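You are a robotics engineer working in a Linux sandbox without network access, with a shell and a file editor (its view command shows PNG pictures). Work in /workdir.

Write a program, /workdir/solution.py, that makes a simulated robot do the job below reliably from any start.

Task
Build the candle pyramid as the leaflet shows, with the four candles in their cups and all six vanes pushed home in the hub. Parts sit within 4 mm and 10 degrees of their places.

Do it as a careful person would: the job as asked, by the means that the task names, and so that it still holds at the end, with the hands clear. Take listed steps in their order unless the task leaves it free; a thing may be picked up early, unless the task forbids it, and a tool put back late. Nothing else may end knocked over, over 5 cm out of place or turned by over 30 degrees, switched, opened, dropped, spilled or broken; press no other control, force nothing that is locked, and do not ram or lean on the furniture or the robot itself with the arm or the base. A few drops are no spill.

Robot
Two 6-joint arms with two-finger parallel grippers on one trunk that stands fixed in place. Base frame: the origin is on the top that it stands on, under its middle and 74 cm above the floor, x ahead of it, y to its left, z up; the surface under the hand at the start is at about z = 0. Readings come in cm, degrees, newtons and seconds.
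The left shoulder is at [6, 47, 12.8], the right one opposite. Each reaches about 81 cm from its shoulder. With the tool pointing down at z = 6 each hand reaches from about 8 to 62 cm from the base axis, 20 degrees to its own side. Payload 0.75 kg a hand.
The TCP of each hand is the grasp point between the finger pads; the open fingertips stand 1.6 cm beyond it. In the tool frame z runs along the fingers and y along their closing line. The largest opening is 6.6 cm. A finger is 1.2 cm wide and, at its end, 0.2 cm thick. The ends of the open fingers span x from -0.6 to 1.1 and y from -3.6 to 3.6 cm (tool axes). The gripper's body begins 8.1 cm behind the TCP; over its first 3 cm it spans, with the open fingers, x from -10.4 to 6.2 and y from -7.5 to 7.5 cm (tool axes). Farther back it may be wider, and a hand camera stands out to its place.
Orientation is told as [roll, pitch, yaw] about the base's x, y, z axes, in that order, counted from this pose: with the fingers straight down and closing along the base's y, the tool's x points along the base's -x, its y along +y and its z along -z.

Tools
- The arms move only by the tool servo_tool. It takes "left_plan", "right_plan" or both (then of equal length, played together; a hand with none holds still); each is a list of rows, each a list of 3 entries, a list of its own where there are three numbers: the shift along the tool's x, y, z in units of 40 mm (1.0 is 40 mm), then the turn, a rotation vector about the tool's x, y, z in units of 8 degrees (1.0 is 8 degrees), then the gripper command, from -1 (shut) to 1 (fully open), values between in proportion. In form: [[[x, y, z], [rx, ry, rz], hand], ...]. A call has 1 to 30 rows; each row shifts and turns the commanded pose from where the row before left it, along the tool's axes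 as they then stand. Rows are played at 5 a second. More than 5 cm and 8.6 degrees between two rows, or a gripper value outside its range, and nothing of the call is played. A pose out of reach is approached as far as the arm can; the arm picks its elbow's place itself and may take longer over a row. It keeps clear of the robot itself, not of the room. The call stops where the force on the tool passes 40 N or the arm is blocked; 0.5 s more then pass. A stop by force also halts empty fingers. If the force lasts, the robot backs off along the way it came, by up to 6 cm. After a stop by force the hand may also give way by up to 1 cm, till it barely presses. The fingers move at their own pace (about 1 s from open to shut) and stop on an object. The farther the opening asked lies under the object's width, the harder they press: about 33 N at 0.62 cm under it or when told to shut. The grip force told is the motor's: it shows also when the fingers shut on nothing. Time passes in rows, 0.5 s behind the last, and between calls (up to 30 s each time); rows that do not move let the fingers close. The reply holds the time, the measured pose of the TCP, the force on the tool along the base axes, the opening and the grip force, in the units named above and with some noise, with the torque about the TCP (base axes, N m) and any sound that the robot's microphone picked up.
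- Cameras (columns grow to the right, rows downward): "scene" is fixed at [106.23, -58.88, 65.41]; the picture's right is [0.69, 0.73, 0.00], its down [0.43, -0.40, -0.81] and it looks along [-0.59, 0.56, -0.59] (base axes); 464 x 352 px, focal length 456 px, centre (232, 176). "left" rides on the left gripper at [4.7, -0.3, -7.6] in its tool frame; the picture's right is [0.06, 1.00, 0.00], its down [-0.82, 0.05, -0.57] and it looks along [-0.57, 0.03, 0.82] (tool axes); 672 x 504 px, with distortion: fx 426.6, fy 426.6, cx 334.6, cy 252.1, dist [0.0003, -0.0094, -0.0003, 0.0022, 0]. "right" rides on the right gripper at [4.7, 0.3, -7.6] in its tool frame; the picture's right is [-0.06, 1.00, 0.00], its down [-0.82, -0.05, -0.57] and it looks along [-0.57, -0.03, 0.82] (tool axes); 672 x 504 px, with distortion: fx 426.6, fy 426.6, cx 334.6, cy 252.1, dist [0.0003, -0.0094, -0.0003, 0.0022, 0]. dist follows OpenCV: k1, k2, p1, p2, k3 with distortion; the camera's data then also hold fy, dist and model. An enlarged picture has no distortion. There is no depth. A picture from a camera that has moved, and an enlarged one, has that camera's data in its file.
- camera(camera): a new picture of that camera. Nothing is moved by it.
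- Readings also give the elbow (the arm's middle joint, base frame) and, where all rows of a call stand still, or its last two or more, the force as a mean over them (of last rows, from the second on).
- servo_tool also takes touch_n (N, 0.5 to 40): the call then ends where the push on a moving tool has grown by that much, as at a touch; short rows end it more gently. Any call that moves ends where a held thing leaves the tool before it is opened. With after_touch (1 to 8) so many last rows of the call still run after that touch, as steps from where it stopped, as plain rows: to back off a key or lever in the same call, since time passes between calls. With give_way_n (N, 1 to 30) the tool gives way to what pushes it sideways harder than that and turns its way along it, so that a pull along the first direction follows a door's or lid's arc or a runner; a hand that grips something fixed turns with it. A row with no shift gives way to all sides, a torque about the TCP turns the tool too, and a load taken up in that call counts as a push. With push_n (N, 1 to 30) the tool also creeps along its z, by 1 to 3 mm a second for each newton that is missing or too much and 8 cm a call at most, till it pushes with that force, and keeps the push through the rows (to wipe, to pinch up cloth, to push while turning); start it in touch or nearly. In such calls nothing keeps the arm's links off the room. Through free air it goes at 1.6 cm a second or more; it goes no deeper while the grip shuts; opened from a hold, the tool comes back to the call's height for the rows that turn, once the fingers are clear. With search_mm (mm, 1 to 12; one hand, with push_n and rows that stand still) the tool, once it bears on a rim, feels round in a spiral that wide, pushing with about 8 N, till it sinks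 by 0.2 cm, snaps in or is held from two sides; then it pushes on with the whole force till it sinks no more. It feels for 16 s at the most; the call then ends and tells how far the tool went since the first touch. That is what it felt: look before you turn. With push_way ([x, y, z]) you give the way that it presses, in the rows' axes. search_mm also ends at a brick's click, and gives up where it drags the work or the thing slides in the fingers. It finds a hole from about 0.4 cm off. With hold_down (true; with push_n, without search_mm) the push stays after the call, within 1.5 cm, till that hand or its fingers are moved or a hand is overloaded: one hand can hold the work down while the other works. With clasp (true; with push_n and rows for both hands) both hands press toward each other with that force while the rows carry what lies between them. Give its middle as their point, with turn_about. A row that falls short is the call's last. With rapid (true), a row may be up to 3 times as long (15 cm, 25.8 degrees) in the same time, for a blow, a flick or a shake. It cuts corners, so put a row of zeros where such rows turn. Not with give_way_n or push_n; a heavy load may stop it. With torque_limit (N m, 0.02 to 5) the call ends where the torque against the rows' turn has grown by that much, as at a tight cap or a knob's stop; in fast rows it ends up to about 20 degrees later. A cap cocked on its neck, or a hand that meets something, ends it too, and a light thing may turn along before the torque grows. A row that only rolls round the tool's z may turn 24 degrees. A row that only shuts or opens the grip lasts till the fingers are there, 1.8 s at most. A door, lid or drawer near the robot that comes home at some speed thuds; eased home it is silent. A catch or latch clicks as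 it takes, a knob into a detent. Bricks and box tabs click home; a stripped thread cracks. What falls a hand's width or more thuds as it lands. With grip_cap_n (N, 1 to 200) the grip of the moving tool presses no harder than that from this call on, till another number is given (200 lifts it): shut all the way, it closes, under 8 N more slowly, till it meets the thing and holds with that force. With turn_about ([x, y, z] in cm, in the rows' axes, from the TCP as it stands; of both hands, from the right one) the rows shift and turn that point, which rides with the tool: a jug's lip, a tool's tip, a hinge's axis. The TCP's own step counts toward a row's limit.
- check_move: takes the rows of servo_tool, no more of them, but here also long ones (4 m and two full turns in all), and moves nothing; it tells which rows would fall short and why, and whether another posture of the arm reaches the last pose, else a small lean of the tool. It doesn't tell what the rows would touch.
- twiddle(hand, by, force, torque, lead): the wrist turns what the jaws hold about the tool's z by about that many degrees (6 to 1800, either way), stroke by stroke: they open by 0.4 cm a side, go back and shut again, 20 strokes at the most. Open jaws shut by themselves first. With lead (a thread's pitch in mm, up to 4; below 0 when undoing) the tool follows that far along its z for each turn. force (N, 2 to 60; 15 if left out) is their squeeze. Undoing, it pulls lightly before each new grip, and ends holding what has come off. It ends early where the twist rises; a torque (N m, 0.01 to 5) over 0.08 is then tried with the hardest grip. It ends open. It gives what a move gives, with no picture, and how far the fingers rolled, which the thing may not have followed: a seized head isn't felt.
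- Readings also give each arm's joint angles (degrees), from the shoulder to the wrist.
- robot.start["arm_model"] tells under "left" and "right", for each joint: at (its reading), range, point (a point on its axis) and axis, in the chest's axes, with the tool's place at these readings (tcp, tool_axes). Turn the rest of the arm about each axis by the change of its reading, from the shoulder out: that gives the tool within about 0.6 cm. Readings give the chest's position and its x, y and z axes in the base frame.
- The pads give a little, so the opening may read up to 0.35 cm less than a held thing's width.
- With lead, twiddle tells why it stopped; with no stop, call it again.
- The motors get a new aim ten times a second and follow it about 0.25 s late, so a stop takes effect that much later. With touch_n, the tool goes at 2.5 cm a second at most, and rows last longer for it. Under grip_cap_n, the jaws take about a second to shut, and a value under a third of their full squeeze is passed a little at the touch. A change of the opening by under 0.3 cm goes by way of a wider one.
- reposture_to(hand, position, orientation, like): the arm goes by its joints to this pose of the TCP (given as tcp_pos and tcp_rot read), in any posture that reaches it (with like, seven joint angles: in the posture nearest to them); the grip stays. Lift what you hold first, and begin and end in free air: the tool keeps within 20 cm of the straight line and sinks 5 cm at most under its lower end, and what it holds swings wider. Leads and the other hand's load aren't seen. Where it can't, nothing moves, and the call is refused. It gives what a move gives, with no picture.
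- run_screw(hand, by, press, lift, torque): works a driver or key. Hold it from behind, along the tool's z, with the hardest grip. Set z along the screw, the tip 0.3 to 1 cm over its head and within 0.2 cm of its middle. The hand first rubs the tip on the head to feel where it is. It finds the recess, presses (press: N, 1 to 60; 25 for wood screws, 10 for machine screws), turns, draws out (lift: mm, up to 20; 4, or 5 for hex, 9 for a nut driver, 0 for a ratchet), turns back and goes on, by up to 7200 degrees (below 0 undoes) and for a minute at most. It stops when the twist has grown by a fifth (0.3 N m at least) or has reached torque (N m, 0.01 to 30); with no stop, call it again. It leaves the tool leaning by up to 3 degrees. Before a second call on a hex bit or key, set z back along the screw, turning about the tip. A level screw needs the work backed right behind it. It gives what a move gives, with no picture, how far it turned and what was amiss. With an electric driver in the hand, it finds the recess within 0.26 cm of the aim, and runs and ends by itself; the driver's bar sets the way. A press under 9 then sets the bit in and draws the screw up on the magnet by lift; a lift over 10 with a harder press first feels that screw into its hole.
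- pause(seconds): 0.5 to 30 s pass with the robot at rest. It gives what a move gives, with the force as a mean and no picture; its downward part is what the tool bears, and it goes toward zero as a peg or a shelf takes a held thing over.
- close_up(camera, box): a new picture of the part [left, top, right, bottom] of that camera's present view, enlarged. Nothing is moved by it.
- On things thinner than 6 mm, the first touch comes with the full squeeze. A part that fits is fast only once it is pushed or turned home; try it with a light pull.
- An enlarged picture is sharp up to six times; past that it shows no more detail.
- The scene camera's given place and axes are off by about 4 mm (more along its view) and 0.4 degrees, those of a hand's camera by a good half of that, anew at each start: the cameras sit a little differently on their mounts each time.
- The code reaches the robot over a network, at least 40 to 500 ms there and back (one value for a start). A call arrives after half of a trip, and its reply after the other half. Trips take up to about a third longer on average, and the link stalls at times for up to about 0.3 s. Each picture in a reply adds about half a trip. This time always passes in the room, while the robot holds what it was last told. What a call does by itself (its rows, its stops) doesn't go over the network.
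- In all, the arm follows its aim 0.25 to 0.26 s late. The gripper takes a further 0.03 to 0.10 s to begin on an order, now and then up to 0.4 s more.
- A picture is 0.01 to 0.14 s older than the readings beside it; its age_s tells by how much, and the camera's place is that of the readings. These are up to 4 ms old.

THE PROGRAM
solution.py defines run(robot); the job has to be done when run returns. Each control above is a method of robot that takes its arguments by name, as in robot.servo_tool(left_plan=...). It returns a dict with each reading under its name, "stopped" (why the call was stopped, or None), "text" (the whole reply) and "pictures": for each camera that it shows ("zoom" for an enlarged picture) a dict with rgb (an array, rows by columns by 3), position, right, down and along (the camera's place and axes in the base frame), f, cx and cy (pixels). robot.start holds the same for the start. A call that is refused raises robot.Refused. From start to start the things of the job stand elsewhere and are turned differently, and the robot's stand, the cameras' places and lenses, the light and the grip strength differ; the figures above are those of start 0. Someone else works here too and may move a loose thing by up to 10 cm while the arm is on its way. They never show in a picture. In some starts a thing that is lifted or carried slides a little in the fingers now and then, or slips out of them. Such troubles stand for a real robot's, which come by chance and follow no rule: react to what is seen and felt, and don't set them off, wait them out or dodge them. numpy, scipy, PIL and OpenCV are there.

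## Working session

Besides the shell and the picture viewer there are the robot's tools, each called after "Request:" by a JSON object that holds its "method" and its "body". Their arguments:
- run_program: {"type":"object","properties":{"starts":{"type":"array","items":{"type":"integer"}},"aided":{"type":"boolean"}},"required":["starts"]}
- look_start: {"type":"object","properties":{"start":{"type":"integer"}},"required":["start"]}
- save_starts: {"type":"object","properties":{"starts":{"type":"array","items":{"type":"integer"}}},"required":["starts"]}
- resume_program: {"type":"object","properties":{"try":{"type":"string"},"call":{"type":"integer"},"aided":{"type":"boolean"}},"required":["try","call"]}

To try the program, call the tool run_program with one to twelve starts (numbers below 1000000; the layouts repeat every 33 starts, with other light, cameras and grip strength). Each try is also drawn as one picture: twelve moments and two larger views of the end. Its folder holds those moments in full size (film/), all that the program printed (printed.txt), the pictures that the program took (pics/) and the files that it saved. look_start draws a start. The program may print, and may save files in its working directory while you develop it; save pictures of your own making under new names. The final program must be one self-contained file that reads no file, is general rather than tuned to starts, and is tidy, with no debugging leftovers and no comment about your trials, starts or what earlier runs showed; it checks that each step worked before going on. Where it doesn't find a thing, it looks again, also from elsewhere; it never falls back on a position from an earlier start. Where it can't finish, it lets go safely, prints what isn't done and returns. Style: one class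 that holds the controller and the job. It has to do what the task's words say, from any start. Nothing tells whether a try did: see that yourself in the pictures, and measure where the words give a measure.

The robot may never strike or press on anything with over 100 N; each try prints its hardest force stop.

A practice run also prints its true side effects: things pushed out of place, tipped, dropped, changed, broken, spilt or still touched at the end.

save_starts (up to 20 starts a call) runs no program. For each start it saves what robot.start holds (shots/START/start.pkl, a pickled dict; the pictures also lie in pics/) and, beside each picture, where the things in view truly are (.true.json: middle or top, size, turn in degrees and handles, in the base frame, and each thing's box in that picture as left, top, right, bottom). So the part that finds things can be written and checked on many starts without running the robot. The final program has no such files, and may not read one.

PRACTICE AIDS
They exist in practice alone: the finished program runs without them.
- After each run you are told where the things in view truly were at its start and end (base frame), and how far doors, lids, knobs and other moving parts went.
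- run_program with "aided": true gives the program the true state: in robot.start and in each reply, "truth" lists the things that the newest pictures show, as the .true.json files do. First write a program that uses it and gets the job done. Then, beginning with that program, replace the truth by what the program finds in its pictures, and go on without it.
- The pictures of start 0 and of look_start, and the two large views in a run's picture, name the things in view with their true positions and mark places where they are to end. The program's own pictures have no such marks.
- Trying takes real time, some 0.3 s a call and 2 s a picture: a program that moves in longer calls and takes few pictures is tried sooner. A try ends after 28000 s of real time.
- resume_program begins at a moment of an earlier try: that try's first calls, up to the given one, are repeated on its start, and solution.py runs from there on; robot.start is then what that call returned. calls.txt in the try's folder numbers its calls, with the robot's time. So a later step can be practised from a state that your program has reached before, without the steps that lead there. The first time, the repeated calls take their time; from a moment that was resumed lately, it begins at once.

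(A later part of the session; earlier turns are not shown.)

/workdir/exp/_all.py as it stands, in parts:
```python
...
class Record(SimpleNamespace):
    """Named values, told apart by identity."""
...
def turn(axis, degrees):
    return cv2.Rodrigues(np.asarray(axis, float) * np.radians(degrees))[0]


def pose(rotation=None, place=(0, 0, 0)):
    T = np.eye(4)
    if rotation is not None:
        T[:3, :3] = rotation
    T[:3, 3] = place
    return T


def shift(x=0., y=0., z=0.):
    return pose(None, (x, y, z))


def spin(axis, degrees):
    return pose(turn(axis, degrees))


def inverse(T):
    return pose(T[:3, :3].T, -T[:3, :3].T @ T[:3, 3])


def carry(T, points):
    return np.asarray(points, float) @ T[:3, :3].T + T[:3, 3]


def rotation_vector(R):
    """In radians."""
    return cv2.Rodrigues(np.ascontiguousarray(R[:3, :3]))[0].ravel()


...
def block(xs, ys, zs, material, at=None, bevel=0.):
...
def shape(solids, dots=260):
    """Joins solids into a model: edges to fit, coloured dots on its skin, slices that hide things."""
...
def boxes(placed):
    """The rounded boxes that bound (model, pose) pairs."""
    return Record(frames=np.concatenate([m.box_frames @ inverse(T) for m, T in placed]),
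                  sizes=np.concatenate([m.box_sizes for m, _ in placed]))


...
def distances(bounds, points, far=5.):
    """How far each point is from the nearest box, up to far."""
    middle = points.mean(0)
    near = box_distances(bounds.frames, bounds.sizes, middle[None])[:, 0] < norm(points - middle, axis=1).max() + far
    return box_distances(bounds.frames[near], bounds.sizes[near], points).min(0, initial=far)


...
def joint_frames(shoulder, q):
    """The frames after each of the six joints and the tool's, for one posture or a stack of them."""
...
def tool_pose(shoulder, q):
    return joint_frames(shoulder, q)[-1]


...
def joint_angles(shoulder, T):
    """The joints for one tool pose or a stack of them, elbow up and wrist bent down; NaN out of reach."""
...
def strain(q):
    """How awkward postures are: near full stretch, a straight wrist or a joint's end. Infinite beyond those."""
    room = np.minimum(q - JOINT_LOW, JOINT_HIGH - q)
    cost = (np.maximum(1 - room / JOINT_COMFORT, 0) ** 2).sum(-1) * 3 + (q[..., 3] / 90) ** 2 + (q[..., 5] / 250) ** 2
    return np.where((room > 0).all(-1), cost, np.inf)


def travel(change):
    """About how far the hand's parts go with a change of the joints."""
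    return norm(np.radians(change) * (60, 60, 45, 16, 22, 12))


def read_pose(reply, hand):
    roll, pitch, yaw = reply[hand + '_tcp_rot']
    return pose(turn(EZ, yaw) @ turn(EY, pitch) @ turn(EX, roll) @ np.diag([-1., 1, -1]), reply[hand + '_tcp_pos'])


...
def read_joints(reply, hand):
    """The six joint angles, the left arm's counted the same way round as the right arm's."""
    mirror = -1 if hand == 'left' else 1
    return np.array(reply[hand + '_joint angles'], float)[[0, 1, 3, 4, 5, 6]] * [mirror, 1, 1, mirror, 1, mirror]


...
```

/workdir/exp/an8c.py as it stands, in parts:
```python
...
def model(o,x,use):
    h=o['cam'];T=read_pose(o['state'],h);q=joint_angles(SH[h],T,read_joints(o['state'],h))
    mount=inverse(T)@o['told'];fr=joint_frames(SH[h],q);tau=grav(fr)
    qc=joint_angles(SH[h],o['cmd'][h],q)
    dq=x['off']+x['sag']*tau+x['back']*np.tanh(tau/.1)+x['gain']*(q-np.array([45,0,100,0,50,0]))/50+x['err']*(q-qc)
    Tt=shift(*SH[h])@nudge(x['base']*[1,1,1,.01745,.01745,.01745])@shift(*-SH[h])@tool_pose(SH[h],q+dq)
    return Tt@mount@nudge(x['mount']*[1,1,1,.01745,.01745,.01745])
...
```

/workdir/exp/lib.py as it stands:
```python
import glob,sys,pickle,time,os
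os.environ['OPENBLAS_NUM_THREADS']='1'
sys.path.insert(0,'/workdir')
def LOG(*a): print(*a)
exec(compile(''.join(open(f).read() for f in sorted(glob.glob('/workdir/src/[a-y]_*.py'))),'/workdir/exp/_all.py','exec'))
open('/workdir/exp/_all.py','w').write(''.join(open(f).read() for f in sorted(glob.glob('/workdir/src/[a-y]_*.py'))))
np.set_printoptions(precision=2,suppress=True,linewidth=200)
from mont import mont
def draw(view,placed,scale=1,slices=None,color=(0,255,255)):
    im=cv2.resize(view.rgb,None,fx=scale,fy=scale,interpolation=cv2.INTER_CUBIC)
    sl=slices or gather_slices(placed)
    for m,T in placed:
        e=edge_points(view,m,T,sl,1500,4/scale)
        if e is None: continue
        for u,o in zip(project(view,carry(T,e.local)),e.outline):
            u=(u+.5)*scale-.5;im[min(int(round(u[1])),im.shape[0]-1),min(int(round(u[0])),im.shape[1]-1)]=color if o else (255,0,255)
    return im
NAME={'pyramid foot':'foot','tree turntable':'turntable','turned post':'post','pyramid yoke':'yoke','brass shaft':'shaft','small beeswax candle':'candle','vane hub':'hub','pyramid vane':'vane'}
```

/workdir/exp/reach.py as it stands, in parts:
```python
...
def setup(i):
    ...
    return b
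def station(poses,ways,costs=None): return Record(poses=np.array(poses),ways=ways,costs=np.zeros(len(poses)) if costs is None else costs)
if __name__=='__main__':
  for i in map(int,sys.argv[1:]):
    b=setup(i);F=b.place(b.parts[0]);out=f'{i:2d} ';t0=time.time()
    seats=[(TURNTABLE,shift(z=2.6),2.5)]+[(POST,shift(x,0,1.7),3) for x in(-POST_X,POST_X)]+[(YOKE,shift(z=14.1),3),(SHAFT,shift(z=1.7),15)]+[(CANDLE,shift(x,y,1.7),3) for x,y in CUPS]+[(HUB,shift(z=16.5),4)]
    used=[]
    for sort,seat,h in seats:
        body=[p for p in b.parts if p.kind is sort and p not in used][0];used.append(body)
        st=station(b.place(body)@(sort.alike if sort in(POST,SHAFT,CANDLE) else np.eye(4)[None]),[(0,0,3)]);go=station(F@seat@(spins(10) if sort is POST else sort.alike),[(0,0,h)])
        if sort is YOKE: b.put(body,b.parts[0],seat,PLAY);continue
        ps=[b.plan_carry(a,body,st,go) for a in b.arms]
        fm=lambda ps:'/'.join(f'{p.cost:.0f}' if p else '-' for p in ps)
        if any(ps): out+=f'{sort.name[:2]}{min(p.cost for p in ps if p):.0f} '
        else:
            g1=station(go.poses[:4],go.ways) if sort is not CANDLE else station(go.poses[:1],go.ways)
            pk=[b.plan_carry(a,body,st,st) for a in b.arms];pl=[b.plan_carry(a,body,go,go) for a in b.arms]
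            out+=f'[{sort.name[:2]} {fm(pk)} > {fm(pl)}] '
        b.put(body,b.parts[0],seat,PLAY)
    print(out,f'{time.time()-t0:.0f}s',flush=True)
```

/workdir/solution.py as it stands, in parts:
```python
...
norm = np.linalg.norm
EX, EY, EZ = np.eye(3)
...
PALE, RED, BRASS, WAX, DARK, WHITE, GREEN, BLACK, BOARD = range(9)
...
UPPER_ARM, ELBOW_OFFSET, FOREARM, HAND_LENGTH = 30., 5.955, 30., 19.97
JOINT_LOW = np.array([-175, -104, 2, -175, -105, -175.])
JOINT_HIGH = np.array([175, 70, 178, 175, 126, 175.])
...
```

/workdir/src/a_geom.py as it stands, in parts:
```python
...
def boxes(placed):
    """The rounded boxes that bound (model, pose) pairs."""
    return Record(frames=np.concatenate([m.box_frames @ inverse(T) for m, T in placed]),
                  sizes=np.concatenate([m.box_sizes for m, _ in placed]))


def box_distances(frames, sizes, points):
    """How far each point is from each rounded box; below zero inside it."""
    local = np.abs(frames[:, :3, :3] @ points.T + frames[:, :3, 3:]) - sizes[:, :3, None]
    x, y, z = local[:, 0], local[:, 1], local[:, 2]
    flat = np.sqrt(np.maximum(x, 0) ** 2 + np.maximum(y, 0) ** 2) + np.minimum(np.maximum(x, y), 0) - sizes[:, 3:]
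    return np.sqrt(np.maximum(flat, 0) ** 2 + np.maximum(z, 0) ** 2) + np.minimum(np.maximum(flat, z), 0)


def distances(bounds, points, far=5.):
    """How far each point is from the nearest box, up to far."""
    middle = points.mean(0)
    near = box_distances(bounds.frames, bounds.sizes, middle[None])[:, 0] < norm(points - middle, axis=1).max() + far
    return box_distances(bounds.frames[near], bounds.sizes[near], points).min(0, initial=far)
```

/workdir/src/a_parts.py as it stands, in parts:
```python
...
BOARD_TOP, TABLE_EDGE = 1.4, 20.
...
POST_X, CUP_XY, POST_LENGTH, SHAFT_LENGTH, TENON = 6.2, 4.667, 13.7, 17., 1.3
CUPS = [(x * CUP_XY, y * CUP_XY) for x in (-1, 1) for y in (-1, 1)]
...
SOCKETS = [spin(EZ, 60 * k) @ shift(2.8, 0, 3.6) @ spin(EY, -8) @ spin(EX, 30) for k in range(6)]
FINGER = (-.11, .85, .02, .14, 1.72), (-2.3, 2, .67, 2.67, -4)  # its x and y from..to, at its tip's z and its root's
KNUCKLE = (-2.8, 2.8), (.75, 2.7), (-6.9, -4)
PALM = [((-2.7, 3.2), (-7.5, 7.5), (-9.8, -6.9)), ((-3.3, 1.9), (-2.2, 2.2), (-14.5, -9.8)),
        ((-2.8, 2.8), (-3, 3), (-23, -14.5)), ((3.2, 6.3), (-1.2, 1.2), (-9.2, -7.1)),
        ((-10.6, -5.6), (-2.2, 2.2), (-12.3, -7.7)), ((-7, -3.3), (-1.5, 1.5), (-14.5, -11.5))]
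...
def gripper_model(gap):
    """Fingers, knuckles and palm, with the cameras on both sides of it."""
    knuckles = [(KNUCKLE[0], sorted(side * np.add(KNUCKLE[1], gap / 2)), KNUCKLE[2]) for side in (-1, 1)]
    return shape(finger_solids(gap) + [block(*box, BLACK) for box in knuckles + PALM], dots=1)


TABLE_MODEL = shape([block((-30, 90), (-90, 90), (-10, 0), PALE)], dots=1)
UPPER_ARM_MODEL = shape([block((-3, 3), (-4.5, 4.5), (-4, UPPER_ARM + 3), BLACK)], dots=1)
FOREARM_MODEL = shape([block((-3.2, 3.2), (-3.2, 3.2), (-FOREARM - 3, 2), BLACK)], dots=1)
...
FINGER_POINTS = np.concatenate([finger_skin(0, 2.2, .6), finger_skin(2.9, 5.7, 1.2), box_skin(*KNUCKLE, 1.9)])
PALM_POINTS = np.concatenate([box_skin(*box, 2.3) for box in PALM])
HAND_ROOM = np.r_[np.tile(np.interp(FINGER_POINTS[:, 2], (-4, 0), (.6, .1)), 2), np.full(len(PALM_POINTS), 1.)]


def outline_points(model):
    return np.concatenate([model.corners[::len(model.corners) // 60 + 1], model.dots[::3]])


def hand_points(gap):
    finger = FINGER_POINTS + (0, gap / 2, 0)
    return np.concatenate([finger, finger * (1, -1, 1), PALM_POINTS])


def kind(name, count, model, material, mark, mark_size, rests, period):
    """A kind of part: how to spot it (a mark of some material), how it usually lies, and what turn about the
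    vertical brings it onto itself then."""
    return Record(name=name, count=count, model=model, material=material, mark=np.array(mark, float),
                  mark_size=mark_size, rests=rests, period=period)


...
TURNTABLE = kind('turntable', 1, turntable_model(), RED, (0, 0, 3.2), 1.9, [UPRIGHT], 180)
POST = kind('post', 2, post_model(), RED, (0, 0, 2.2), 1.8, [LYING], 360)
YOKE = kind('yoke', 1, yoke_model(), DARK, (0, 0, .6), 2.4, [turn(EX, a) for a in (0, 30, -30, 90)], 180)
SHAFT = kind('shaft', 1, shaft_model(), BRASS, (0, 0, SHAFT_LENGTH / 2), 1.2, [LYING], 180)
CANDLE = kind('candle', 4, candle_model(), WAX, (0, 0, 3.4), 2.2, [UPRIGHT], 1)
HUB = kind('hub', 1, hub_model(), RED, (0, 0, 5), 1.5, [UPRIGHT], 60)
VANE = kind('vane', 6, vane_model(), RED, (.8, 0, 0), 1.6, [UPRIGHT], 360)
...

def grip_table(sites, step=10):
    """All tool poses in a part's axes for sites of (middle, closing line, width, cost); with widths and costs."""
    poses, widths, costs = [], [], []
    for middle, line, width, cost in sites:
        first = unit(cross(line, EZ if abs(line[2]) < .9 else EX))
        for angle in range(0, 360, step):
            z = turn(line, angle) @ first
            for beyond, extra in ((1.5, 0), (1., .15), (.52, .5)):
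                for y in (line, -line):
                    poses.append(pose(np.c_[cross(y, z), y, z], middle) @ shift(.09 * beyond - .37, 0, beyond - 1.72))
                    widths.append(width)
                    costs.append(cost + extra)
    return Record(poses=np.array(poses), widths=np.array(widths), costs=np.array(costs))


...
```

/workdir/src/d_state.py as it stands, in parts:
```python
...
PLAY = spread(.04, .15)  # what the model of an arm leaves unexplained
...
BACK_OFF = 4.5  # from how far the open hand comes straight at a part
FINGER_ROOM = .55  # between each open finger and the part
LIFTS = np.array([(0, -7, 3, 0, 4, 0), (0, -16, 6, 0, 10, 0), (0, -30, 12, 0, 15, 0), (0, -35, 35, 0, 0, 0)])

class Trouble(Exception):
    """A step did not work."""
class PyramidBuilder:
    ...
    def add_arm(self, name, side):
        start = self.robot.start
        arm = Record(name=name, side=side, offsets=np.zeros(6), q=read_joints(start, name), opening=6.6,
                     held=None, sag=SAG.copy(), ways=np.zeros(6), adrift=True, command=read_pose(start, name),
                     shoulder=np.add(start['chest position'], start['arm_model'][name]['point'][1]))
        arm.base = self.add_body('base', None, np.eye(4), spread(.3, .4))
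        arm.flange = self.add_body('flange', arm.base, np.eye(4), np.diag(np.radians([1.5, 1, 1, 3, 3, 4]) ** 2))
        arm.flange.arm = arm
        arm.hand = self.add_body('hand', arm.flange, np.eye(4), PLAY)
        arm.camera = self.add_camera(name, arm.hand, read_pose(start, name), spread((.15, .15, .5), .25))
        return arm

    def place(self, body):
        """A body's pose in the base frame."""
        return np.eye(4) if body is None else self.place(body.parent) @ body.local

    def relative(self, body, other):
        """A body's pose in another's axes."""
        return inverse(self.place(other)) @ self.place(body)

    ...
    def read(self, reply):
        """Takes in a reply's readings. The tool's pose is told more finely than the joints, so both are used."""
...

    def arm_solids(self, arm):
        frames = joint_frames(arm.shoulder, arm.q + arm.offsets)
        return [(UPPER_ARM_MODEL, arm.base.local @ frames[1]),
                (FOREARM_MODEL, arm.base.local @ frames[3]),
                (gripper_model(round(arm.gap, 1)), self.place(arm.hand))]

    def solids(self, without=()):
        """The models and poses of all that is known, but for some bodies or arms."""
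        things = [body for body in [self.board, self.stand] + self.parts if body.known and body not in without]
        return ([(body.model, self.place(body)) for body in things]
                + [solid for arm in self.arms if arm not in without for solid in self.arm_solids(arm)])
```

```bash
cd /workdir; python3 - <<'E'
s=open('src/a_parts.py').read()
s=s[:s.index("def grip_table(")]
s+='''def site(middle, width, about=(0, 0), cost=0., seats=True):
    """A place to grip: the closing line is y after a turn about z and one about x. seats: firm enough to seat by."""
    return Record(frame=shift(*middle) @ spin(EZ, about[0]) @ spin(EX, about[1]), width=width, cost=cost, seats=seats)


def grip_table(sites, step=10, skews=(0,)):
    """Tool poses in a part's axes before the fingers shut and after, with their openings and costs.

    Fingers that come at a skew turn the part as they shut."""
    variants = [(spin(EY, angle) @ spin(EZ, flip) @ shift(.09 * beyond - .37, 0, beyond - 1.72), room, cost + extra)
                for angle in range(0, 360, step) for flip in (0, 180) for room, extra in ((.55, 0), (.3, .7))
                for beyond, cost in ((1.5, 0), (1., .15), (.52, .5))]
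    tools, rooms, costs = (np.array(column) for column in zip(*variants))
    rows = [(s.frame @ spin(EZ, skew) @ tools, s.frame @ tools, np.full(len(tools), s.width),
             s.width / np.cos(np.radians(skew)) + 1.7 * np.tan(np.radians(abs(skew))) + 2 * rooms,
             costs + s.cost + abs(skew) / 8, np.full(len(tools), s.seats)) for s in sites for skew in skews]
    columns = (np.concatenate(column) for column in zip(*rows))
    return Record(**dict(zip(('poses', 'held', 'widths', 'gaps', 'costs', 'seats'), columns)))


def round_sites(height, width, cost=0.):
    return [site((0, 0, height), width, (angle, 0), cost) for angle in range(0, 180, 10)]


def spins(step):
    return np.array([spin(EZ, angle) for angle in range(0, 360, step)])


def end_for_end(length, turns):
    return np.concatenate([turns, turns @ shift(z=length) @ spin(EX, 180)])


TURNTABLE.grips = grip_table(round_sites(3.4, 1.78))
POST.grips = grip_table([site((0, 0, POST_LENGTH - 2.2), 1.58)], 5)
YOKE.grips = grip_table([site((x, 0, .6), width, (0, roll), cost + x / 4, x < 3 and not roll) for x in (0, 2, 4, 6)
                         for roll, width, cost in ((0, 2.4, 0), (90, 1.2, 0), (30, 2.7, 1.5), (-30, 2.7, 1.5))],
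                        skews=(0, -12, 12, -22, 22, -32, 32, -42, 42))
SHAFT.grips = grip_table([site((0, 0, SHAFT_LENGTH - 1.1), .8)], 5)
CANDLE.grips = grip_table([site((0, 0, 4.4), 1.38), site((0, 0, 5.1), 1.38, cost=.3)], 5)
HUB.grips = grip_table(round_sites(5.15, 1.55) + round_sites(1.2, 2.08, .3))
VANE.grips = grip_table([site((.95, 0, 0), 1.4, (0, roll)) for roll in (0, 90)], 5)

# The turns that bring a part onto itself, which spare the tables above their copies.
TURNTABLE.alike = HUB.alike = VANE.alike = np.eye(4)[None]
POST.alike, SHAFT.alike = end_for_end(POST_LENGTH, spins(90)), end_for_end(SHAFT_LENGTH, spins(10))
YOKE.alike, CANDLE.alike = spins(180), spins(10)
'''
open('src/a_parts.py','w').write(s)
s=open('src/d_state.py').read()
s=s.replace("FINGER_ROOM = .55  # between each open finger and the part\n","")
s=s.replace("held=None, sag=SAG.copy(), ways=np.zeros(6), adrift=True, command=read_pose(start, name),","held=None, sag=SAG.copy(), aim=read_joints(start, name) - SAG, adrift=True,")
old=s[s.index("    def arm_solids("):s.index("    def solids(")]
new='''    def arm_solids(self, arm, q=None):
        """An arm's links and gripper as they are, or in another posture."""
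        frames = [arm.base.local @ T for T in joint_frames(arm.shoulder, (arm.q if q is None else q) + arm.offsets)]
        return [(UPPER_ARM_MODEL, frames[1]), (FOREARM_MODEL, frames[3]),
                (gripper_model(round(arm.gap, 1)), frames[6] @ arm.hand.local)]

    def other(self, arm):
        return self.left if arm is self.right else self.right

'''
s=s.replace(old,new)
open('src/d_state.py','w').write(s)
E
cat > src/f_plan.py <<'E'

    # ------------------------------------------------------------ planning

    def postures(self, arm, T):
        """The joint readings at which the hand truly has this pose, or each of these."""
        return joint_angles(arm.shoulder, inverse(arm.base.local) @ T @ inverse(arm.hand.local)) - arm.offsets

    def hand_pose(self, arm, q):
        return arm.base.local @ tool_pose(arm.shoulder, q + arm.offsets) @ arm.hand.local

    def obstacles(self, without=(), extra=()):
        """The boxes round the table and all that is known, but for some bodies or arms."""
        return boxes([(TABLE_MODEL, np.eye(4)), *self.solids(without), *extra])

    def clearance(self, arm, q, gap, bounds, load=None):
        """The least room to spare round an arm in a posture; load gives points of a thing in its hand."""
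        frames = [arm.base.local @ T for T in joint_frames(arm.shoulder, q + arm.offsets)]
        hand = frames[-1] @ arm.hand.local
        points = carry(hand, hand_points(gap))
        fingers = 2 * len(FINGER_POINTS)
        room = np.r_[distances(bounds, points[:fingers], 3), distances(bounds, points[fingers:], 3.5)] - HAND_ROOM
        links = np.linspace(frames[2][:3, 3], frames[3][:3, 3], 9)
        room = min(room.min(), distances(bounds, links, 8).min() - 5)
        return room if load is None else min(room, distances(bounds, carry(hand, load), 3).min())

    def route(self, arm, goal):
        """A few postures that lead to the goal on straight lines in the joints, clear of everything and, away
        from both ends, above whatever may lie on the board."""
        bounds, gap = self.obstacles([arm, arm.held]), max(arm.gap, arm.opening)
        load = arm.held and carry(arm.held.local, outline_points(arm.held.model))
        lows = np.concatenate([hand_points(gap)[::7], load if arm.held else np.zeros((1, 3))])
        hands = [self.hand_pose(arm, q) for q in (arm.q, goal)]
        rooms = [self.clearance(arm, q, gap, bounds, load) for q in (arm.q, goal)]

        def allowed(q):
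            hand = self.hand_pose(arm, q)
            aways = [norm(carry(hand, lows)[:, :2] - carry(end, lows)[:, :2], axis=1).max() for end in hands]
            height = min(9.5, *(carry(end, lows)[:, 2].min() - .5 + .45 * max(away - 3, 0) for end, away in zip(hands, aways)))
            room = min(1.8, *(min(r - .1, .7 * r) + .15 * away for r, away in zip(rooms, aways)))
            return carry(hand, lows)[:, 2].min() > height and self.clearance(arm, q, gap, bounds, load) > room

        def free(a, b):
            count = int(travel(b - a) / 2) + 1
            return all(allowed(a + (b - a) * k / count) for k in sorted(range(1, count + 1), key=lambda k: k % 5))

        seeds = [arm.q, goal, (arm.q + goal) / 2]
        nodes = seeds[:2] + [q + lift for q in seeds for lift in LIFTS]
        for _ in range(4):
            nodes[2:] = np.clip(nodes[2:], JOINT_LOW, JOINT_HIGH)
            queue, paths = [(0., 0., 0, 0)], {}
            while queue:
                _, length, node, before = heapq.heappop(queue)
                if node in paths or (node and not free(nodes[before], nodes[node])):
                    continue
                paths[node] = paths.get(before, []) + [nodes[node]]
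                if node == 1:
                    return paths[1][1:]
                for k, q in enumerate(nodes):
                    longer = length + travel(q - nodes[node]) + 6
                    heapq.heappush(queue, (longer + travel(goal - q), longer, k, node))
            nodes += [seeds[k % 3] + self.random.normal((0, -12, 10, 0, 5, 0), (10, 12, 15, 15, 15, 20)) for k in range(18)]
        raise Trouble(f'the {arm.name} arm finds no clear way')

    def station(self, body, parent, places, way, costs=0., seat=False):
        """Where a part may be taken or left: its possible poses in a parent's axes, with their costs, and the
        way (base frame) along which it leaves or arrives."""
        return Record(body=body, parent=parent, places=places, poses=self.place(parent) @ places, way=np.array(way, float),
                      costs=np.broadcast_to(costs, len(places)), seat=seat, bounds=self.obstacles([body, *self.arms]),
                      options={})

    def options(self, arm, station, tools):
        """The costs of having the hand at each tool pose of a part at each pose of a station, room aside."""
        if (arm, id(tools)) not in station.options:
            hands = station.poses[:, None] @ tools
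            costs = np.full(hands.shape[:2], np.inf)
            near = (hands[..., 2, 2] < .2) & np.isfinite(strain(self.postures(arm, hands)))
            stops = hands[near], hands[near] @ shift(z=-BACK_OFF), shift(*station.way) @ hands[near]
            postures = np.array([self.postures(arm, T) for T in stops])
            strains = strain(postures)
            costs[near] = np.where(np.abs(postures - postures[0]).max((0, 2)) < 65, (strains.max(0) + strains[0]) / 2, np.inf)
            station.options[arm, id(tools)] = Record(costs=costs + station.costs[:, None], checked=set(), tools=tools)
        return station.options[arm, id(tools)]

    def hold_room(self, arm, station, T, grips, grip, hand):
        """The least room round a hand that comes to a part at T with open fingers, and goes the station's way."""
        own, room, gap = boxes([(station.body.model, T)]), np.inf, grips.gaps[grip]
        for back in (0, 1.2, 2.6, BACK_OFF):
            U = hand @ shift(z=-back)
            room = min(room, (distances(own, carry(U, hand_points(gap)), 2) - HAND_ROOM / 2).min())
            room = room if room < 0 else min(room, self.clearance(arm, self.postures(arm, U), gap, station.bounds))
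            if room < 0:
                return room
        for part in np.linspace(1, 0, int(norm(station.way) / 2) + 2, endpoint=False):
            q = self.postures(arm, shift(*station.way * part) @ hand)
            room = min(room, self.clearance(arm, q, grips.widths[grip], station.bounds))
        turned = hand @ inverse(grips.held[grip])
        if not np.allclose(turned, T):
            points = carry(shift(z=1.5) @ turned, outline_points(station.body.model))
            room = min(room, distances(station.bounds, points).min() + .35)
        return room

    def easiest(self, arm, station, grips, tools, grip, limit):
        """The cheapest of a station's poses for a grip, with its cost; the room is checked only as far as needed."""
        options = self.options(arm, station, tools)
        costs = options.costs[:, grip]
        while True:
            k = costs.argmin()
            if costs[k] >= limit or (k, grip) in options.checked:
                return k, costs[k]
            room = self.hold_room(arm, station, station.poses[k], grips, grip, station.poses[k] @ tools[grip])
            costs[k] += 2 * max(.35 - room, 0) if room > 0 else np.inf
            options.checked.add((k, grip))

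    def plan_carry(self, start, goal, limit=np.inf):
        """The best way for one hand to bring a part from one station to another, if one costs less than limit."""
        grips, plan = start.body.kind.grips, None
        for arm in self.arms:
            takes = self.options(arm, start, grips.poses).costs.min(0) + grips.costs
            if takes.min() >= limit:
                continue
            puts = self.options(arm, goal, grips.held).costs.min(0) + np.where(grips.seats | (not goal.seat), 0, np.inf)
            for grip in np.argsort(takes + puts):
                if takes[grip] + puts[grip] >= limit:
                    break
                i, take = self.easiest(arm, start, grips, grips.poses, grip, limit - puts[grip] - grips.costs[grip])
                take += grips.costs[grip]
                if take + puts[grip] < limit:
                    k, put = self.easiest(arm, goal, grips, grips.held, grip, limit - take)
                    if take + put < limit:
                        limit = take + put
                        plan = Record(arm=arm, start=start, first=i, goal=goal, last=k, grip=grip, cost=limit)
        return plan

    def rests(self, body):
        """Free places on the board where a part can be put down for the time being, those for both hands first."""
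        sort = body.kind
        bounds = boxes([(other.model, self.relative(other, self.board)) for other in self.parts + [self.stand]
                        if other.known and other is not body])
        found = []
        for x in np.arange(-13, 12, 4):
            for y in np.arange(-32, 33, 4):
                spot = carry(self.place(self.board), (x, y, 0))
                far = max(norm(spot - arm.shoulder) for arm in self.arms)
                for yaw in np.arange(0, min(sort.period, 180), 30):
                    R = turn(EZ, yaw) @ sort.rests[0]
                    T = pose(R, (x, y, BOARD_TOP + ((sort.model.middle - sort.model.corners) @ R[2]).max()) - R @ sort.model.middle)
                    points = carry(T, outline_points(sort.model))
                    room = distances(bounds, points).min()
                    if room > 1.8 and (np.abs(points[:, :2]) < (15.5, 39)).all() and (points[:, 1] > -17).all():
                        found.append((max(far - 66, 0) + 1.5 * (5 - room), len(found), T))
        return [T for *_, T in sorted(found)]

    def plan_job(self, start, goal):
        """The first move that brings a part toward its seat: straight there, or to a place for a better grip."""
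        body = start.body
        plan = self.plan_carry(start, goal, 14.)
        limit = plan.cost - DETOUR if plan else 25.
        for count, T in enumerate(self.rests(body)[:150]):
            if limit < 1 or (plan and count > 25):
                break
            rest = self.station(body, self.board, T @ body.kind.alike, (0, 0, 3))
            second = self.plan_carry(rest, goal, limit)
            first = second and self.plan_carry(start, rest, limit - second.cost)
            if first:
                plan, limit = first, first.cost + second.cost - .3
                plan.then = second
        return plan
E
python3 - <<'E'
s=open('/workdir/src/d_state.py').read()
s=s.replace("LIFTS =","DETOUR = 4.  # the cost of putting a part down and taking it again\nLIFTS =",1)
open('/workdir/src/d_state.py','w').write(s)
s=open('/workdir/exp/reach.py').read()
s=s[:s.index("def station(")]+'''
if __name__=='__main__':
  only=os.environ.get('K')
  for i in map(int,sys.argv[1:]):
    b=setup(i);F=b.parts[0];out=f'{i:2d} ';t0=time.time()
    seats=[(TURNTABLE,shift(z=2.6),2.5)]+[(POST,shift(x,0,1.7),3) for x in(-POST_X,POST_X)]+[(YOKE,shift(z=14.1),3),(SHAFT,shift(z=1.7),15)]+[(CANDLE,shift(x,y,1.7),3) for x,y in CUPS]+[(HUB,shift(z=16.5),4)]
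    used=[]
    for sort,seat,h in seats:
        body=[p for p in b.parts if p.kind is sort and p not in used][0];used.append(body)
        if not only or sort.name in only:
            t1=time.time()
            st=b.station(body,body,sort.alike,(0,0,3));go=b.station(body,F,seat@(end_for_end(1.2,spins(180)) if sort is YOKE else spins(10)),(0,0,h),seat=True)
            p=b.plan_job(st,go)
            if not p: out+=f'[{sort.name} NONE] '
            else:
                out+=f'{sort.name[:2]}{p.arm.name[0].upper()}{p.cost:.0f}'+(f'>{p.then.arm.name[0].upper()}{p.then.cost:.0f}' if p.goal is not go else '')
                if sort is YOKE: out+=f"(skew{np.degrees(norm(rotation_vector(inverse(sort.grips.poses[p.grip])@sort.grips.held[p.grip]))):.0f} x{carry(sort.grips.held[p.grip],(.3,0,.7))[0]:.0f} w{sort.grips.widths[p.grip]})"
                out+=(f'[{time.time()-t1:.0f}s]' if time.time()-t1>8 else '')+' '
        b.put(body,F,seat,PLAY)
    print(out,f'{time.time()-t0:.0f}s',flush=True)
'''
open('/workdir/exp/reach.py','w').write(s)
E
cd exp; timeout 280 python3 reach.py 0 24 >/tmp/o1 & timeout 280 python3 reach.py 1 5 >/tmp/o2; wait; cat /tmp/o1 /tmp/o2
```

```text
 0 tuR0 poR2 poR2 [yoke NONE] shR2 caR1 caR0 caR0>L2[58s] caR0 huR1  106s
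24 tuR1 poR2 poR3 [yoke NONE] shR3 caR0 caR0>L0[16s] caR1 caL1 huR2  52s
 1 tuR0 poR2 poR2 [yoke NONE] shR2 caR0 caR0>L0[24s] caR1 caL1 huR1  59s
 5 tuR0 poR2 poR2 [yoke NONE] shR2 caR2[17s] caR0 caR0>L2[43s] caR1 huL1  105s
```

```bash
cd /workdir; python3 - <<'E'
s=open('src/a_parts.py').read()
s=s.replace("def grip_table(sites, step=10, skews=(0,)):","def grip_table(sites, step=10, skews=(0,), depths=(1.5, 1., .52)):")
s=s.replace("for beyond, cost in ((1.5, 0), (1., .15), (.52, .5))]","for beyond, cost in zip(depths, (0, .15, .5))]")
s=s.replace("skews=(0, -12, 12, -22, 22, -32, 32, -42, 42))","skews=(0, -12, 12, -22, 22, -32, 32, -42, 42), depths=(.6, .12))")
s=s.replace("for roll in (0, 90)], 5)","for roll in (0, 90)], 5, depths=(.5, .2))")
s=s.replace("cost=.3)], 5)","cost=.3)], 5, depths=(1.5, .8))")
s=s.replace('''def outline_points(''','''def inner_balls(xs, ys, zs):
    """A few balls (middle, radius) inside a box, grown by the room that the palm wants."""
    radius = min(high - low for low, high in (xs, ys, zs)) / 2
    steps = [np.linspace(low + radius, high - radius, int((high - low) / radius / 2 + .7)) for low, high in (xs, ys, zs)]
    return np.stack(np.meshgrid(*steps, radius + .9), -1).reshape(-1, 4)


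HAND_BALLS = np.concatenate([inner_balls(*box) for box in PALM] + [[(x, 0, 1.72, -.05) for x in FINGER[0][:2]]])


def outline_points(''')
open('src/a_parts.py','w').write(s)
s=open('src/f_plan.py').read()
s=s.replace('''            stops = hands[near], hands[near] @ shift(z=-BACK_OFF)''','''            near[near] = self.roughly_clear(hands[near], station.bounds)
            stops = hands[near], hands[near] @ shift(z=-BACK_OFF)''')
s=s.replace('''    def options(self''','''    def roughly_clear(self, hands, bounds):
        """Which of many hand poses are worth a closer check."""
        clear = np.ones(len(hands), bool)
        for *middle, radius in HAND_BALLS[::-1]:
            points = hands[clear, :3, :3] @ middle + hands[clear, :3, 3]
            clear[clear] = distances(bounds, points, radius + .1) > radius if len(points) else False
        return clear

    def options(self''')
s=s.replace("if limit < 1 or (plan and count > 25):","if limit < 1.5 or (plan and count > 12 * (limit > 4) + 3):")
open('src/f_plan.py','w').write(s)
s=open('src/a_geom.py').read()
s=s.replace('''    middle = points.mean(0)
    near = box_distances(bounds.frames, bounds.sizes, middle[None])[:, 0] < norm(points - middle, axis=1).max() + far
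''','''    low, high = points.min(0) - far, points.max(0) + far
    near = ((bounds.lows < high) & (bounds.highs > low)).all(1)
''')
s=s.replace('''    return Record(frames=np.concatenate([m.box_frames @ inverse(T) for m, T in placed]),
                  sizes=np.concatenate([m.box_sizes for m, _ in placed]))
''','''    frames = np.concatenate([m.box_frames @ inverse(T) for m, T in placed])
    sizes = np.concatenate([m.box_sizes for m, _ in placed])
    middles = -np.einsum('nji,nj->ni', frames[:, :3, :3], frames[:, :3, 3])
    halves = np.einsum('nji,nj->ni', np.abs(frames[:, :3, :3]), sizes[:, :3] + sizes[:, 3:] * (1, 1, 0))
    return Record(frames=frames, sizes=sizes, lows=middles - halves, highs=middles + halves)
''')
open('src/a_geom.py','w').write(s)
E
cd exp; timeout 280 python3 reach.py 0 24 >/tmp/o1 & timeout 280 python3 reach.py 1 5 >/tmp/o2; wait; cat /tmp/o1 /tmp/o2
```

```text
 0 tuR0 poR2 poR2 yoL1(skew0 x-1 w2.4) shR2 caR1 caR0 caR0>L2 caR0 huR1  13s
24 tuR1 poR2 poR3 [yoke NONE] shR3 caR0 caR0>L0 caR1 caL1 huR2  18s
 1 tuR0 poR2 poR2 [yoke NONE] shR2 caR0 caR0>L0 caR1 caL1 huR1  19s
 5 tuR0 poR2 poR2 [yoke NONE] shR2 caR2 caR0 caR0>L2 caR1 huL1  22s
```

```bash
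cd /workdir/exp; K=yoke timeout 500 python3 reach.py $(seq 0 16) >/tmp/o1 & K=yoke timeout 500 python3 reach.py $(seq 17 32) >/tmp/o2; wait; cat /tmp/o1 /tmp/o2 | paste - -
```

```text
 0 yoL1(skew0 x-1 w2.4)  1s	 1 [yoke NONE]  10s
 2 yoL7>L1(skew22 x7 w2.4)  7s	 3 [yoke NONE]  9s
 4 [yoke NONE]  19s	 5 [yoke NONE]  12s
 6 yoR2(skew0 x3 w2.4)  1s	 7 [yoke NONE]  14s
 8 yoR5(skew22 x3 w2.4)  2s	 9 yoR8>R2(skew32 x7 w2.4)  7s
10 yoR6>R2(skew12 x7 w2.4)  6s	11 yoL5(skew22 x3 w2.4)  1s
12 yoL8>L3(skew32 x7 w2.4)  4s	13 yoL3(skew0 x1 w2.4)  1s
14 yoR5(skew22 x-1 w2.4)  1s	15 yoL2(skew0 x-1 w2.4)  1s
16 yoL1(skew0 x-0 w2.4)  1s	17 yoL6(skew12 x3 w2.4)  3s
18 yoL8(skew22 x3 w2.4)  2s	19 [yoke NONE]  7s
20 yoR8>R2(skew32 x7 w2.4)  6s	21 yoL6(skew42 x1 w2.4)  2s
22 yoL8(skew42 x3 w2.4)  3s	23 yoL7>R2(skew22 x7 w2.4)  6s
24 [yoke NONE]  12s	25 yoL1(skew0 x-1 w2.4)  1s
26 yoL3(skew12 x1 w2.4)  1s	27 yoR1(skew0 x0 w2.4)  1s
28 [yoke NONE]  8s	29 yoL3(skew12 x-1 w2.4)  2s
30 [yoke NONE]  12s	31 yoL4(skew12 x3 w2.4)  2s
32 yoL8>L1(skew32 x7 w2.4)  6s	
```

```bash
cd /workdir/exp; cat > t.py <<'E'
from reach import *
for i in map(int,sys.argv[1:]):
    b=setup(i);body=b.parts[4];g=YOKE.grips;st=b.station(body,body,YOKE.alike,(0,0,3));out=f'{i:2d} '
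    for arm in b.arms:
        lb=b.options(arm,st,g.poses).costs.min(0)+g.costs;best=(99,None)
        for k in np.argsort(lb):
            if lb[k]>=best[0]: break
            j,c=b.easiest(arm,st,g,g.poses,k,best[0]-g.costs[k])
            if c+g.costs[k]<best[0]: best=(c+g.costs[k],k,j)
        if best[1] is None: out+=f'{arm.name[0]} none({np.isfinite(lb).sum()}) '
        else:
            k=best[1];H=st.poses[best[2]]@g.poses[k]
            out+=f"{arm.name[0]} {best[0]:.0f} sk{np.degrees(norm(rotation_vector(inverse(g.poses[k])@g.held[k]))):.0f} x{carry(g.held[k],(.3,0,1.4))[0]:.0f} w{g.widths[k]} el{b.postures(arm,H)[2]:.0f} "
    print(out)
E
python3 t.py $(seq 0 16) >/tmp/o1 & python3 t.py $(seq 17 32) >/tmp/o2; wait; cat /tmp/o1 /tmp/o2 | paste - -
```

```text
 0 l 1 sk0 x-0 w2.4 el50 r none(0) 	 1 l none(0) r 11 sk32 x6 w1.2 el30 
 2 l 6 sk22 x6 w2.4 el40 r none(0) 	 3 l none(2) r 3 sk0 x4 w2.4 el40 
 4 l none(626) r none(0) 	 5 l none(490) r none(0) 
 6 l none(0) r 1 sk0 x-0 w2.4 el50 	 7 l 2 sk0 x6 w2.4 el48 r none(34) 
 8 l none(6) r 7 sk42 x2 w2.4 el38 	 9 l 7 sk32 x6 w2.4 el44 r 8 sk42 x6 w2.4 el41 
10 l none(68) r none(16) 	11 l 4 sk22 x2 w2.4 el44 r none(0) 
12 l 7 sk32 x6 w2.4 el44 r none(0) 	13 l 2 sk0 x4 w2.4 el41 r none(16) 
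14 l none(0) r 3 sk12 x2 w2.4 el43 	15 l 1 sk0 x-0 w2.4 el51 r none(0) 
16 l 1 sk0 x-0 w2.4 el46 r none(0) 	17 l 2 sk0 x2 w2.4 el45 r none(0) 
18 l 7 sk32 x6 w2.4 el41 r 7 sk32 x6 w2.4 el41 	19 l none(0) r 7 sk32 x6 w2.4 el40 
20 l 12 sk42 x6 w2.4 el31 r none(48) 	21 l 6 sk42 x0 w2.4 el48 r none(0) 
22 l 7 sk32 x6 w2.4 el51 r none(32) 	23 l 5 sk22 x6 w2.4 el45 r 4 sk12 x6 w2.4 el46 
24 l none(106) r none(0) 	25 l 1 sk0 x-0 w2.4 el47 r none(0) 
26 l 3 sk12 x-0 w2.4 el43 r none(10) 	27 l none(0) r 0 sk0 x0 w2.4 el52 
28 l 1 sk0 x-0 w2.4 el54 r none(0) 	29 l 3 sk12 x-0 w2.4 el43 r 9 sk42 x6 w2.4 el34 
30 l none(200) r none(0) 	31 l 3 sk12 x2 w2.4 el46 r none(72) 
32 l 7 sk32 x6 w2.4 el50 r none(4) 	
```

```bash
cd /workdir; python3 - <<'E'
s=open('src/a_parts.py').read()
s=s[:s.index("def site(")]
s+='''def grip_rows(middle, width, face=np.eye(3), cost=0., angles=range(0, 360, 10), flips=(0, 180), depths=(1.5, 1., .52),
              skew=0., roll=0.):
    """Tool poses in a part's axes, before the fingers shut and after, with widths, openings and costs.

    The fingers shut along face's y and reach past middle by a depth. At a skew or a roll they turn the part."""
    variants = [(spin(EY, angle) @ spin(EZ, flip) @ shift(.09 * depth - .37, 0, depth - 1.72), room, cost + dear + tight)
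                for angle in angles for flip in flips for depth, dear in zip(depths, (0, .15, .5))
                for room, tight in ((.55, 0), (.25, .7))]
    tools, rooms, costs = (np.array(column) for column in zip(*variants))
    across = width / np.cos(np.radians(skew)) + 1.8 * np.tan(np.radians(abs(skew))) + abs(roll) / 50
    return (pose(face, middle) @ spin(EZ, skew) @ spin(EX, roll) @ tools, pose(face, middle) @ tools,
            np.full(len(tools), width), np.minimum(across + 2 * rooms, WIDEST), costs + (abs(skew) + abs(roll)) / 8)


def grip_table(seating, others=()):
    """Grips that are firm enough to seat a part, and others that only serve to move it."""
    columns = [np.concatenate(column) for column in zip(*seating, *others)]
    seats = np.arange(len(columns[0])) < sum(len(rows[0]) for rows in seating)
    return Record(**dict(zip(('poses', 'held', 'widths', 'gaps', 'costs'), columns)), seats=seats)


def round_grips(height, width, cost=0.):
    return [grip_rows((0, 0, height), width, turn(EZ, angle), cost) for angle in range(0, 180, 10)]


def spins(step):
    return np.array([spin(EZ, angle) for angle in range(0, 360, step)])


def end_for_end(length, turns):
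    return np.concatenate([turns, turns @ shift(z=length) @ spin(EX, 180)])


def yoke_grips():
    def rows(x, face, width, **options):
        return grip_rows((x, 0, .6), width, turn(EX, face), abs(x) / 4, depths=(.6, .12, -.25), **options)
    skews = [sign * angle for angle in (10, 18, 26, 33, 40, 47) for sign in (-1, 1)]
    return grip_table([rows(x, 0, 2.4, angles=range(180, 270, 5), skew=skew) for x in (-2, 0, 2) for skew in [0] + skews[:4]],
                      [rows(x, face, width, angles=range(180, 265, 5), flips=(180,), skew=skew, roll=roll)
                       for x in (0, 3, 5, 6.5) for face, width in ((0, 2.4), (90, 1.2)) for skew in [0] + skews
                       for roll in (0, -12, 12)])


FINE = range(0, 360, 5)
TURNTABLE.grips = grip_table(round_grips(3.4, 1.78))
POST.grips = grip_table([grip_rows((0, 0, POST_LENGTH - 2.2), 1.58, angles=FINE)])
YOKE.grips = yoke_grips()
SHAFT.grips = grip_table([grip_rows((0, 0, SHAFT_LENGTH - 1.1), .8, angles=FINE)])
CANDLE.grips = grip_table([grip_rows((0, 0, z), 1.38, cost=cost, angles=range(180, 280, 5), depths=(1.5, .8))
                           for z, cost in ((4.4, 0), (5.1, .3))])
HUB.grips = grip_table(round_grips(5.15, 1.55) + round_grips(1.2, 2.08, .3))
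VANE.grips = grip_table([grip_rows((.95, 0, 0), 1.4, turn(EX, face), angles=FINE, depths=(.5, .2)) for face in (0, 90)])

# The turns that bring a part onto itself, which spare the tables above their copies.
TURNTABLE.alike = HUB.alike = VANE.alike = np.eye(4)[None]
POST.alike, SHAFT.alike = end_for_end(POST_LENGTH, spins(90)), end_for_end(SHAFT_LENGTH, spins(10))
YOKE.alike, CANDLE.alike = end_for_end(1.2, spins(180)), spins(6)
'''
s=s.replace("HAND_ROOM = np.r_[np.tile(np.interp(FINGER_POINTS[:, 2], (-4, 0), (.6, .1)), 2), np.full(len(PALM_POINTS), 1.)]","HAND_ROOM = np.r_[np.tile(np.interp(FINGER_POINTS[:, 2], (-4, 0), (.25, .06)), 2), np.full(len(PALM_POINTS), .4)]")
s=s.replace("radius + .9), -1)","radius + .35), -1)")
s=s.replace("TABLE_MODEL = shape([block((-30, 90), (-90, 90), (-10, 0), PALE)], dots=1)","TABLE_MODEL = shape([block((-90, TABLE_EDGE + 3), (-90, 90), (-10, 0), PALE)], dots=1)  # in the board's axes")
s=s.replace("FINGER = (","WIDEST = 6.6\nFINGER = (",1)
open('src/a_parts.py','w').write(s)
s=open('src/f_plan.py').read()
s=s.replace("(TABLE_MODEL, np.eye(4))","(TABLE_MODEL, self.place(self.board))")
old=s[s.index("    def clearance("):s.index("    def route(")]
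new='''    def spaces(self, arm, q, gap, bounds):
        """How far from the boxes the hand's points are in a posture; the forearm's space counts as the palm's."""
        frames = joint_frames(arm.shoulder, q + arm.offsets)
        points = carry(arm.base.local @ frames[-1] @ arm.hand.local, hand_points(gap))
        fingers = 2 * len(FINGER_POINTS)
        spaces = np.r_[distances(bounds, points[:fingers], 3), distances(bounds, points[fingers:], 3.5)]
        forearm = carry(arm.base.local, np.linspace(frames[2][:3, 3], frames[3][:3, 3], 9))
        spaces[-1] = min(spaces[-1], distances(bounds, forearm, 8).min() - 4.5)
        return spaces

    def clearance(self, arm, q, gap, bounds, load=None):
        """The least room to spare round an arm in a posture; load gives points of a thing in its hand."""
        room = (self.spaces(arm, q, gap, bounds) - HAND_ROOM).min()
        return room if load is None else min(room, distances(bounds, carry(self.hand_pose(arm, q), load), 3).min())

'''
s=s.replace(old,new)
old=s[s.index("    def hold_room("):s.index("    def easiest(")]
new='''    def cramp(self, arm, station, T, grips, grip, hand):
        """The cost of what little room a hand has that comes to a part at T and goes the station's way."""
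        own, ease, gap = boxes([(station.body.model, T)]), np.inf, grips.gaps[grip]
        for back in (0, 1.2, 2.6, BACK_OFF):
            U = hand @ shift(z=-back)
            ease = min(ease, 2 * (distances(own, carry(U, hand_points(gap)), 2) / HAND_ROOM).min())
            if ease < 1:
                return np.inf
            ease = min(ease, (self.spaces(arm, self.postures(arm, U), gap, station.bounds) / HAND_ROOM).min())
        for part in np.linspace(1, 0, int(norm(station.way) / 2) + 2, endpoint=False):
            if ease < 1:
                return np.inf
            q = self.postures(arm, shift(*station.way * part) @ hand)
            ease = min(ease, (self.spaces(arm, q, grips.widths[grip], station.bounds) / HAND_ROOM).min())
        turned = hand @ inverse(grips.held[grip])
        if norm(turned - T) > .01:
            points = carry(turned, outline_points(station.body.model))
            points[:, 2] = np.maximum(points[:, 2], BOARD_TOP + .6)
            ease = min(ease, distances(station.bounds, points).min() * 8)
        return 4 * max(1 - ease / 4.5, 0) ** 2 if ease >= 1 else np.inf

'''
s=s.replace(old,new)
s=s.replace('''            room = self.hold_room(arm, station, station.poses[k], grips, grip, station.poses[k] @ tools[grip])
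            costs[k] += 2 * max(.35 - room, 0) if room > 0 else np.inf
''','''            costs[k] += self.cramp(arm, station, station.poses[k], grips, grip, station.poses[k] @ tools[grip])
''')
s=s.replace('''            hands = station.poses[:, None] @ tools
            costs = np.full(hands.shape[:2], np.inf)
            near = (hands[..., 2, 2] < .2) & np.isfinite(strain(self.postures(arm, hands)))
            near[near] = self.roughly_clear(hands[near], station.bounds)
            stops = hands[near], hands[near] @ shift(z=-BACK_OFF), shift(*station.way) @ hands[near]
            postures = np.array([self.postures(arm, T) for T in stops])
            strains = strain(postures)
            costs[near] = np.where(np.abs(postures - postures[0]).max((0, 2)) < 65, (strains.max(0) + strains[0]) / 2, np.inf)
''','''            wrists = (tools @ (0, 0, -HAND_LENGTH, 1)) @ station.poses[:, :3].transpose(0, 2, 1)
            near = (norm(wrists - arm.shoulder, axis=2) < 62) & (wrists[..., 2] > 4)
            ks, gs = np.nonzero(near)
            hands = station.poses[ks] @ tools[gs]
            keep = np.isfinite(strain(self.postures(arm, hands)))
            keep[keep] = self.roughly_clear(hands[keep], station.bounds)
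            stops = hands[keep], hands[keep] @ shift(z=-BACK_OFF), shift(*station.way) @ hands[keep]
            postures = np.array([self.postures(arm, T) for T in stops])
            strains, smooth = strain(postures), np.abs(postures - postures[0]).max((0, 2), initial=0) < 65
            costs = np.full(near.shape, np.inf)
            costs[ks[keep], gs[keep]] = np.where(smooth, (strains.max(0) + strains[0]) / 2, np.inf)
''')
open('src/f_plan.py','w').write(s)
s=open('exp/reach.py').read()
s=s.replace("seat@(end_for_end(1.2,spins(180)) if sort is YOKE else spins(10))","seat@(sort.alike if sort in(YOKE,CANDLE) else spins(10))")
open('exp/reach.py','w').write(s)
E
cd exp; time python3 -c "import lib"; python3 t.py $(seq 0 16) >/tmp/o1 & python3 t.py $(seq 17 32) >/tmp/o2; wait; cat /tmp/o1 /tmp/o2 | paste - -
```

```text
 0 l 1 sk0 x0 w2.4 el43 r none(0) 	 1 l none(0) r 8 sk33 x7 w1.2 el43 
 2 l 5 sk26 x5 w2.4 el44 r none(6) 	 3 l none(0) r 2 sk0 x5 w2.4 el48 
 4 l 14 sk47 x5 w2.4 el32 r 4 sk0 x7 w2.4 el41 	 5 l 8 sk47 x5 w2.4 el45 r none(0) 
 6 l none(0) r 1 sk0 x0 w2.4 el45 	 7 l 2 sk0 x7 w2.4 el42 r none(8) 
 8 l 11 sk47 x7 w2.4 el38 r 7 sk40 x0 w2.4 el40 	 9 l 6 sk26 x7 w2.4 el41 r 6 sk26 x5 w2.4 el42 
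10 l none(40) r 6 sk10 x5 w2.4 el42 	11 l 4 sk18 x3 w2.4 el44 r none(0) 
12 l 6 sk33 x5 w2.4 el42 r none(0) 	13 l 2 sk0 x3 w2.4 el44 r 9 sk33 x7 w2.4 el36 
14 l none(0) r 3 sk18 x0 w2.4 el48 	15 l 1 sk0 x0 w2.4 el51 r none(0) 
16 l 0 sk0 x0 w2.4 el46 r none(0) 	17 l 1 sk0 x2 w2.4 el46 r none(0) 
18 l 5 sk18 x7 w2.4 el41 r 7 sk33 x7 w2.4 el45 	19 l 13 sk47 x7 w2.4 el34 r 7 sk33 x7 w2.4 el44 
20 l 9 sk40 x7 w2.4 el43 r 8 sk33 x3 w2.4 el39 	21 l 5 sk33 x0 w2.4 el42 r none(24) 
22 l 6 sk26 x5 w2.4 el43 r 7 sk26 x7 w2.4 el36 	23 l 5 sk18 x7 w2.4 el44 r 4 sk10 x7 w2.4 el45 
24 l none(380) r none(0) 	25 l 1 sk0 x0 w2.4 el47 r none(0) 
26 l 3 sk10 x0 w2.4 el41 r none(42) 	27 l none(0) r 0 sk0 x0 w2.4 el52 
28 l 1 sk0 x0 w2.4 el49 r none(0) 	29 l 3 sk10 x2 w2.4 el46 r 6 sk26 x5 w2.4 el42 
30 l 8 sk47 x5 w2.4 el45 r none(0) 	31 l 3 sk10 x2 w2.4 el44 r 7 sk33 x0 w2.4 el38 
32 l 6 sk26 x5 w2.4 el42 r 9 sk40 x7 w2.4 el37 	
real	0m4.549s
user	0m2.674s
sys	0m0.075s
```

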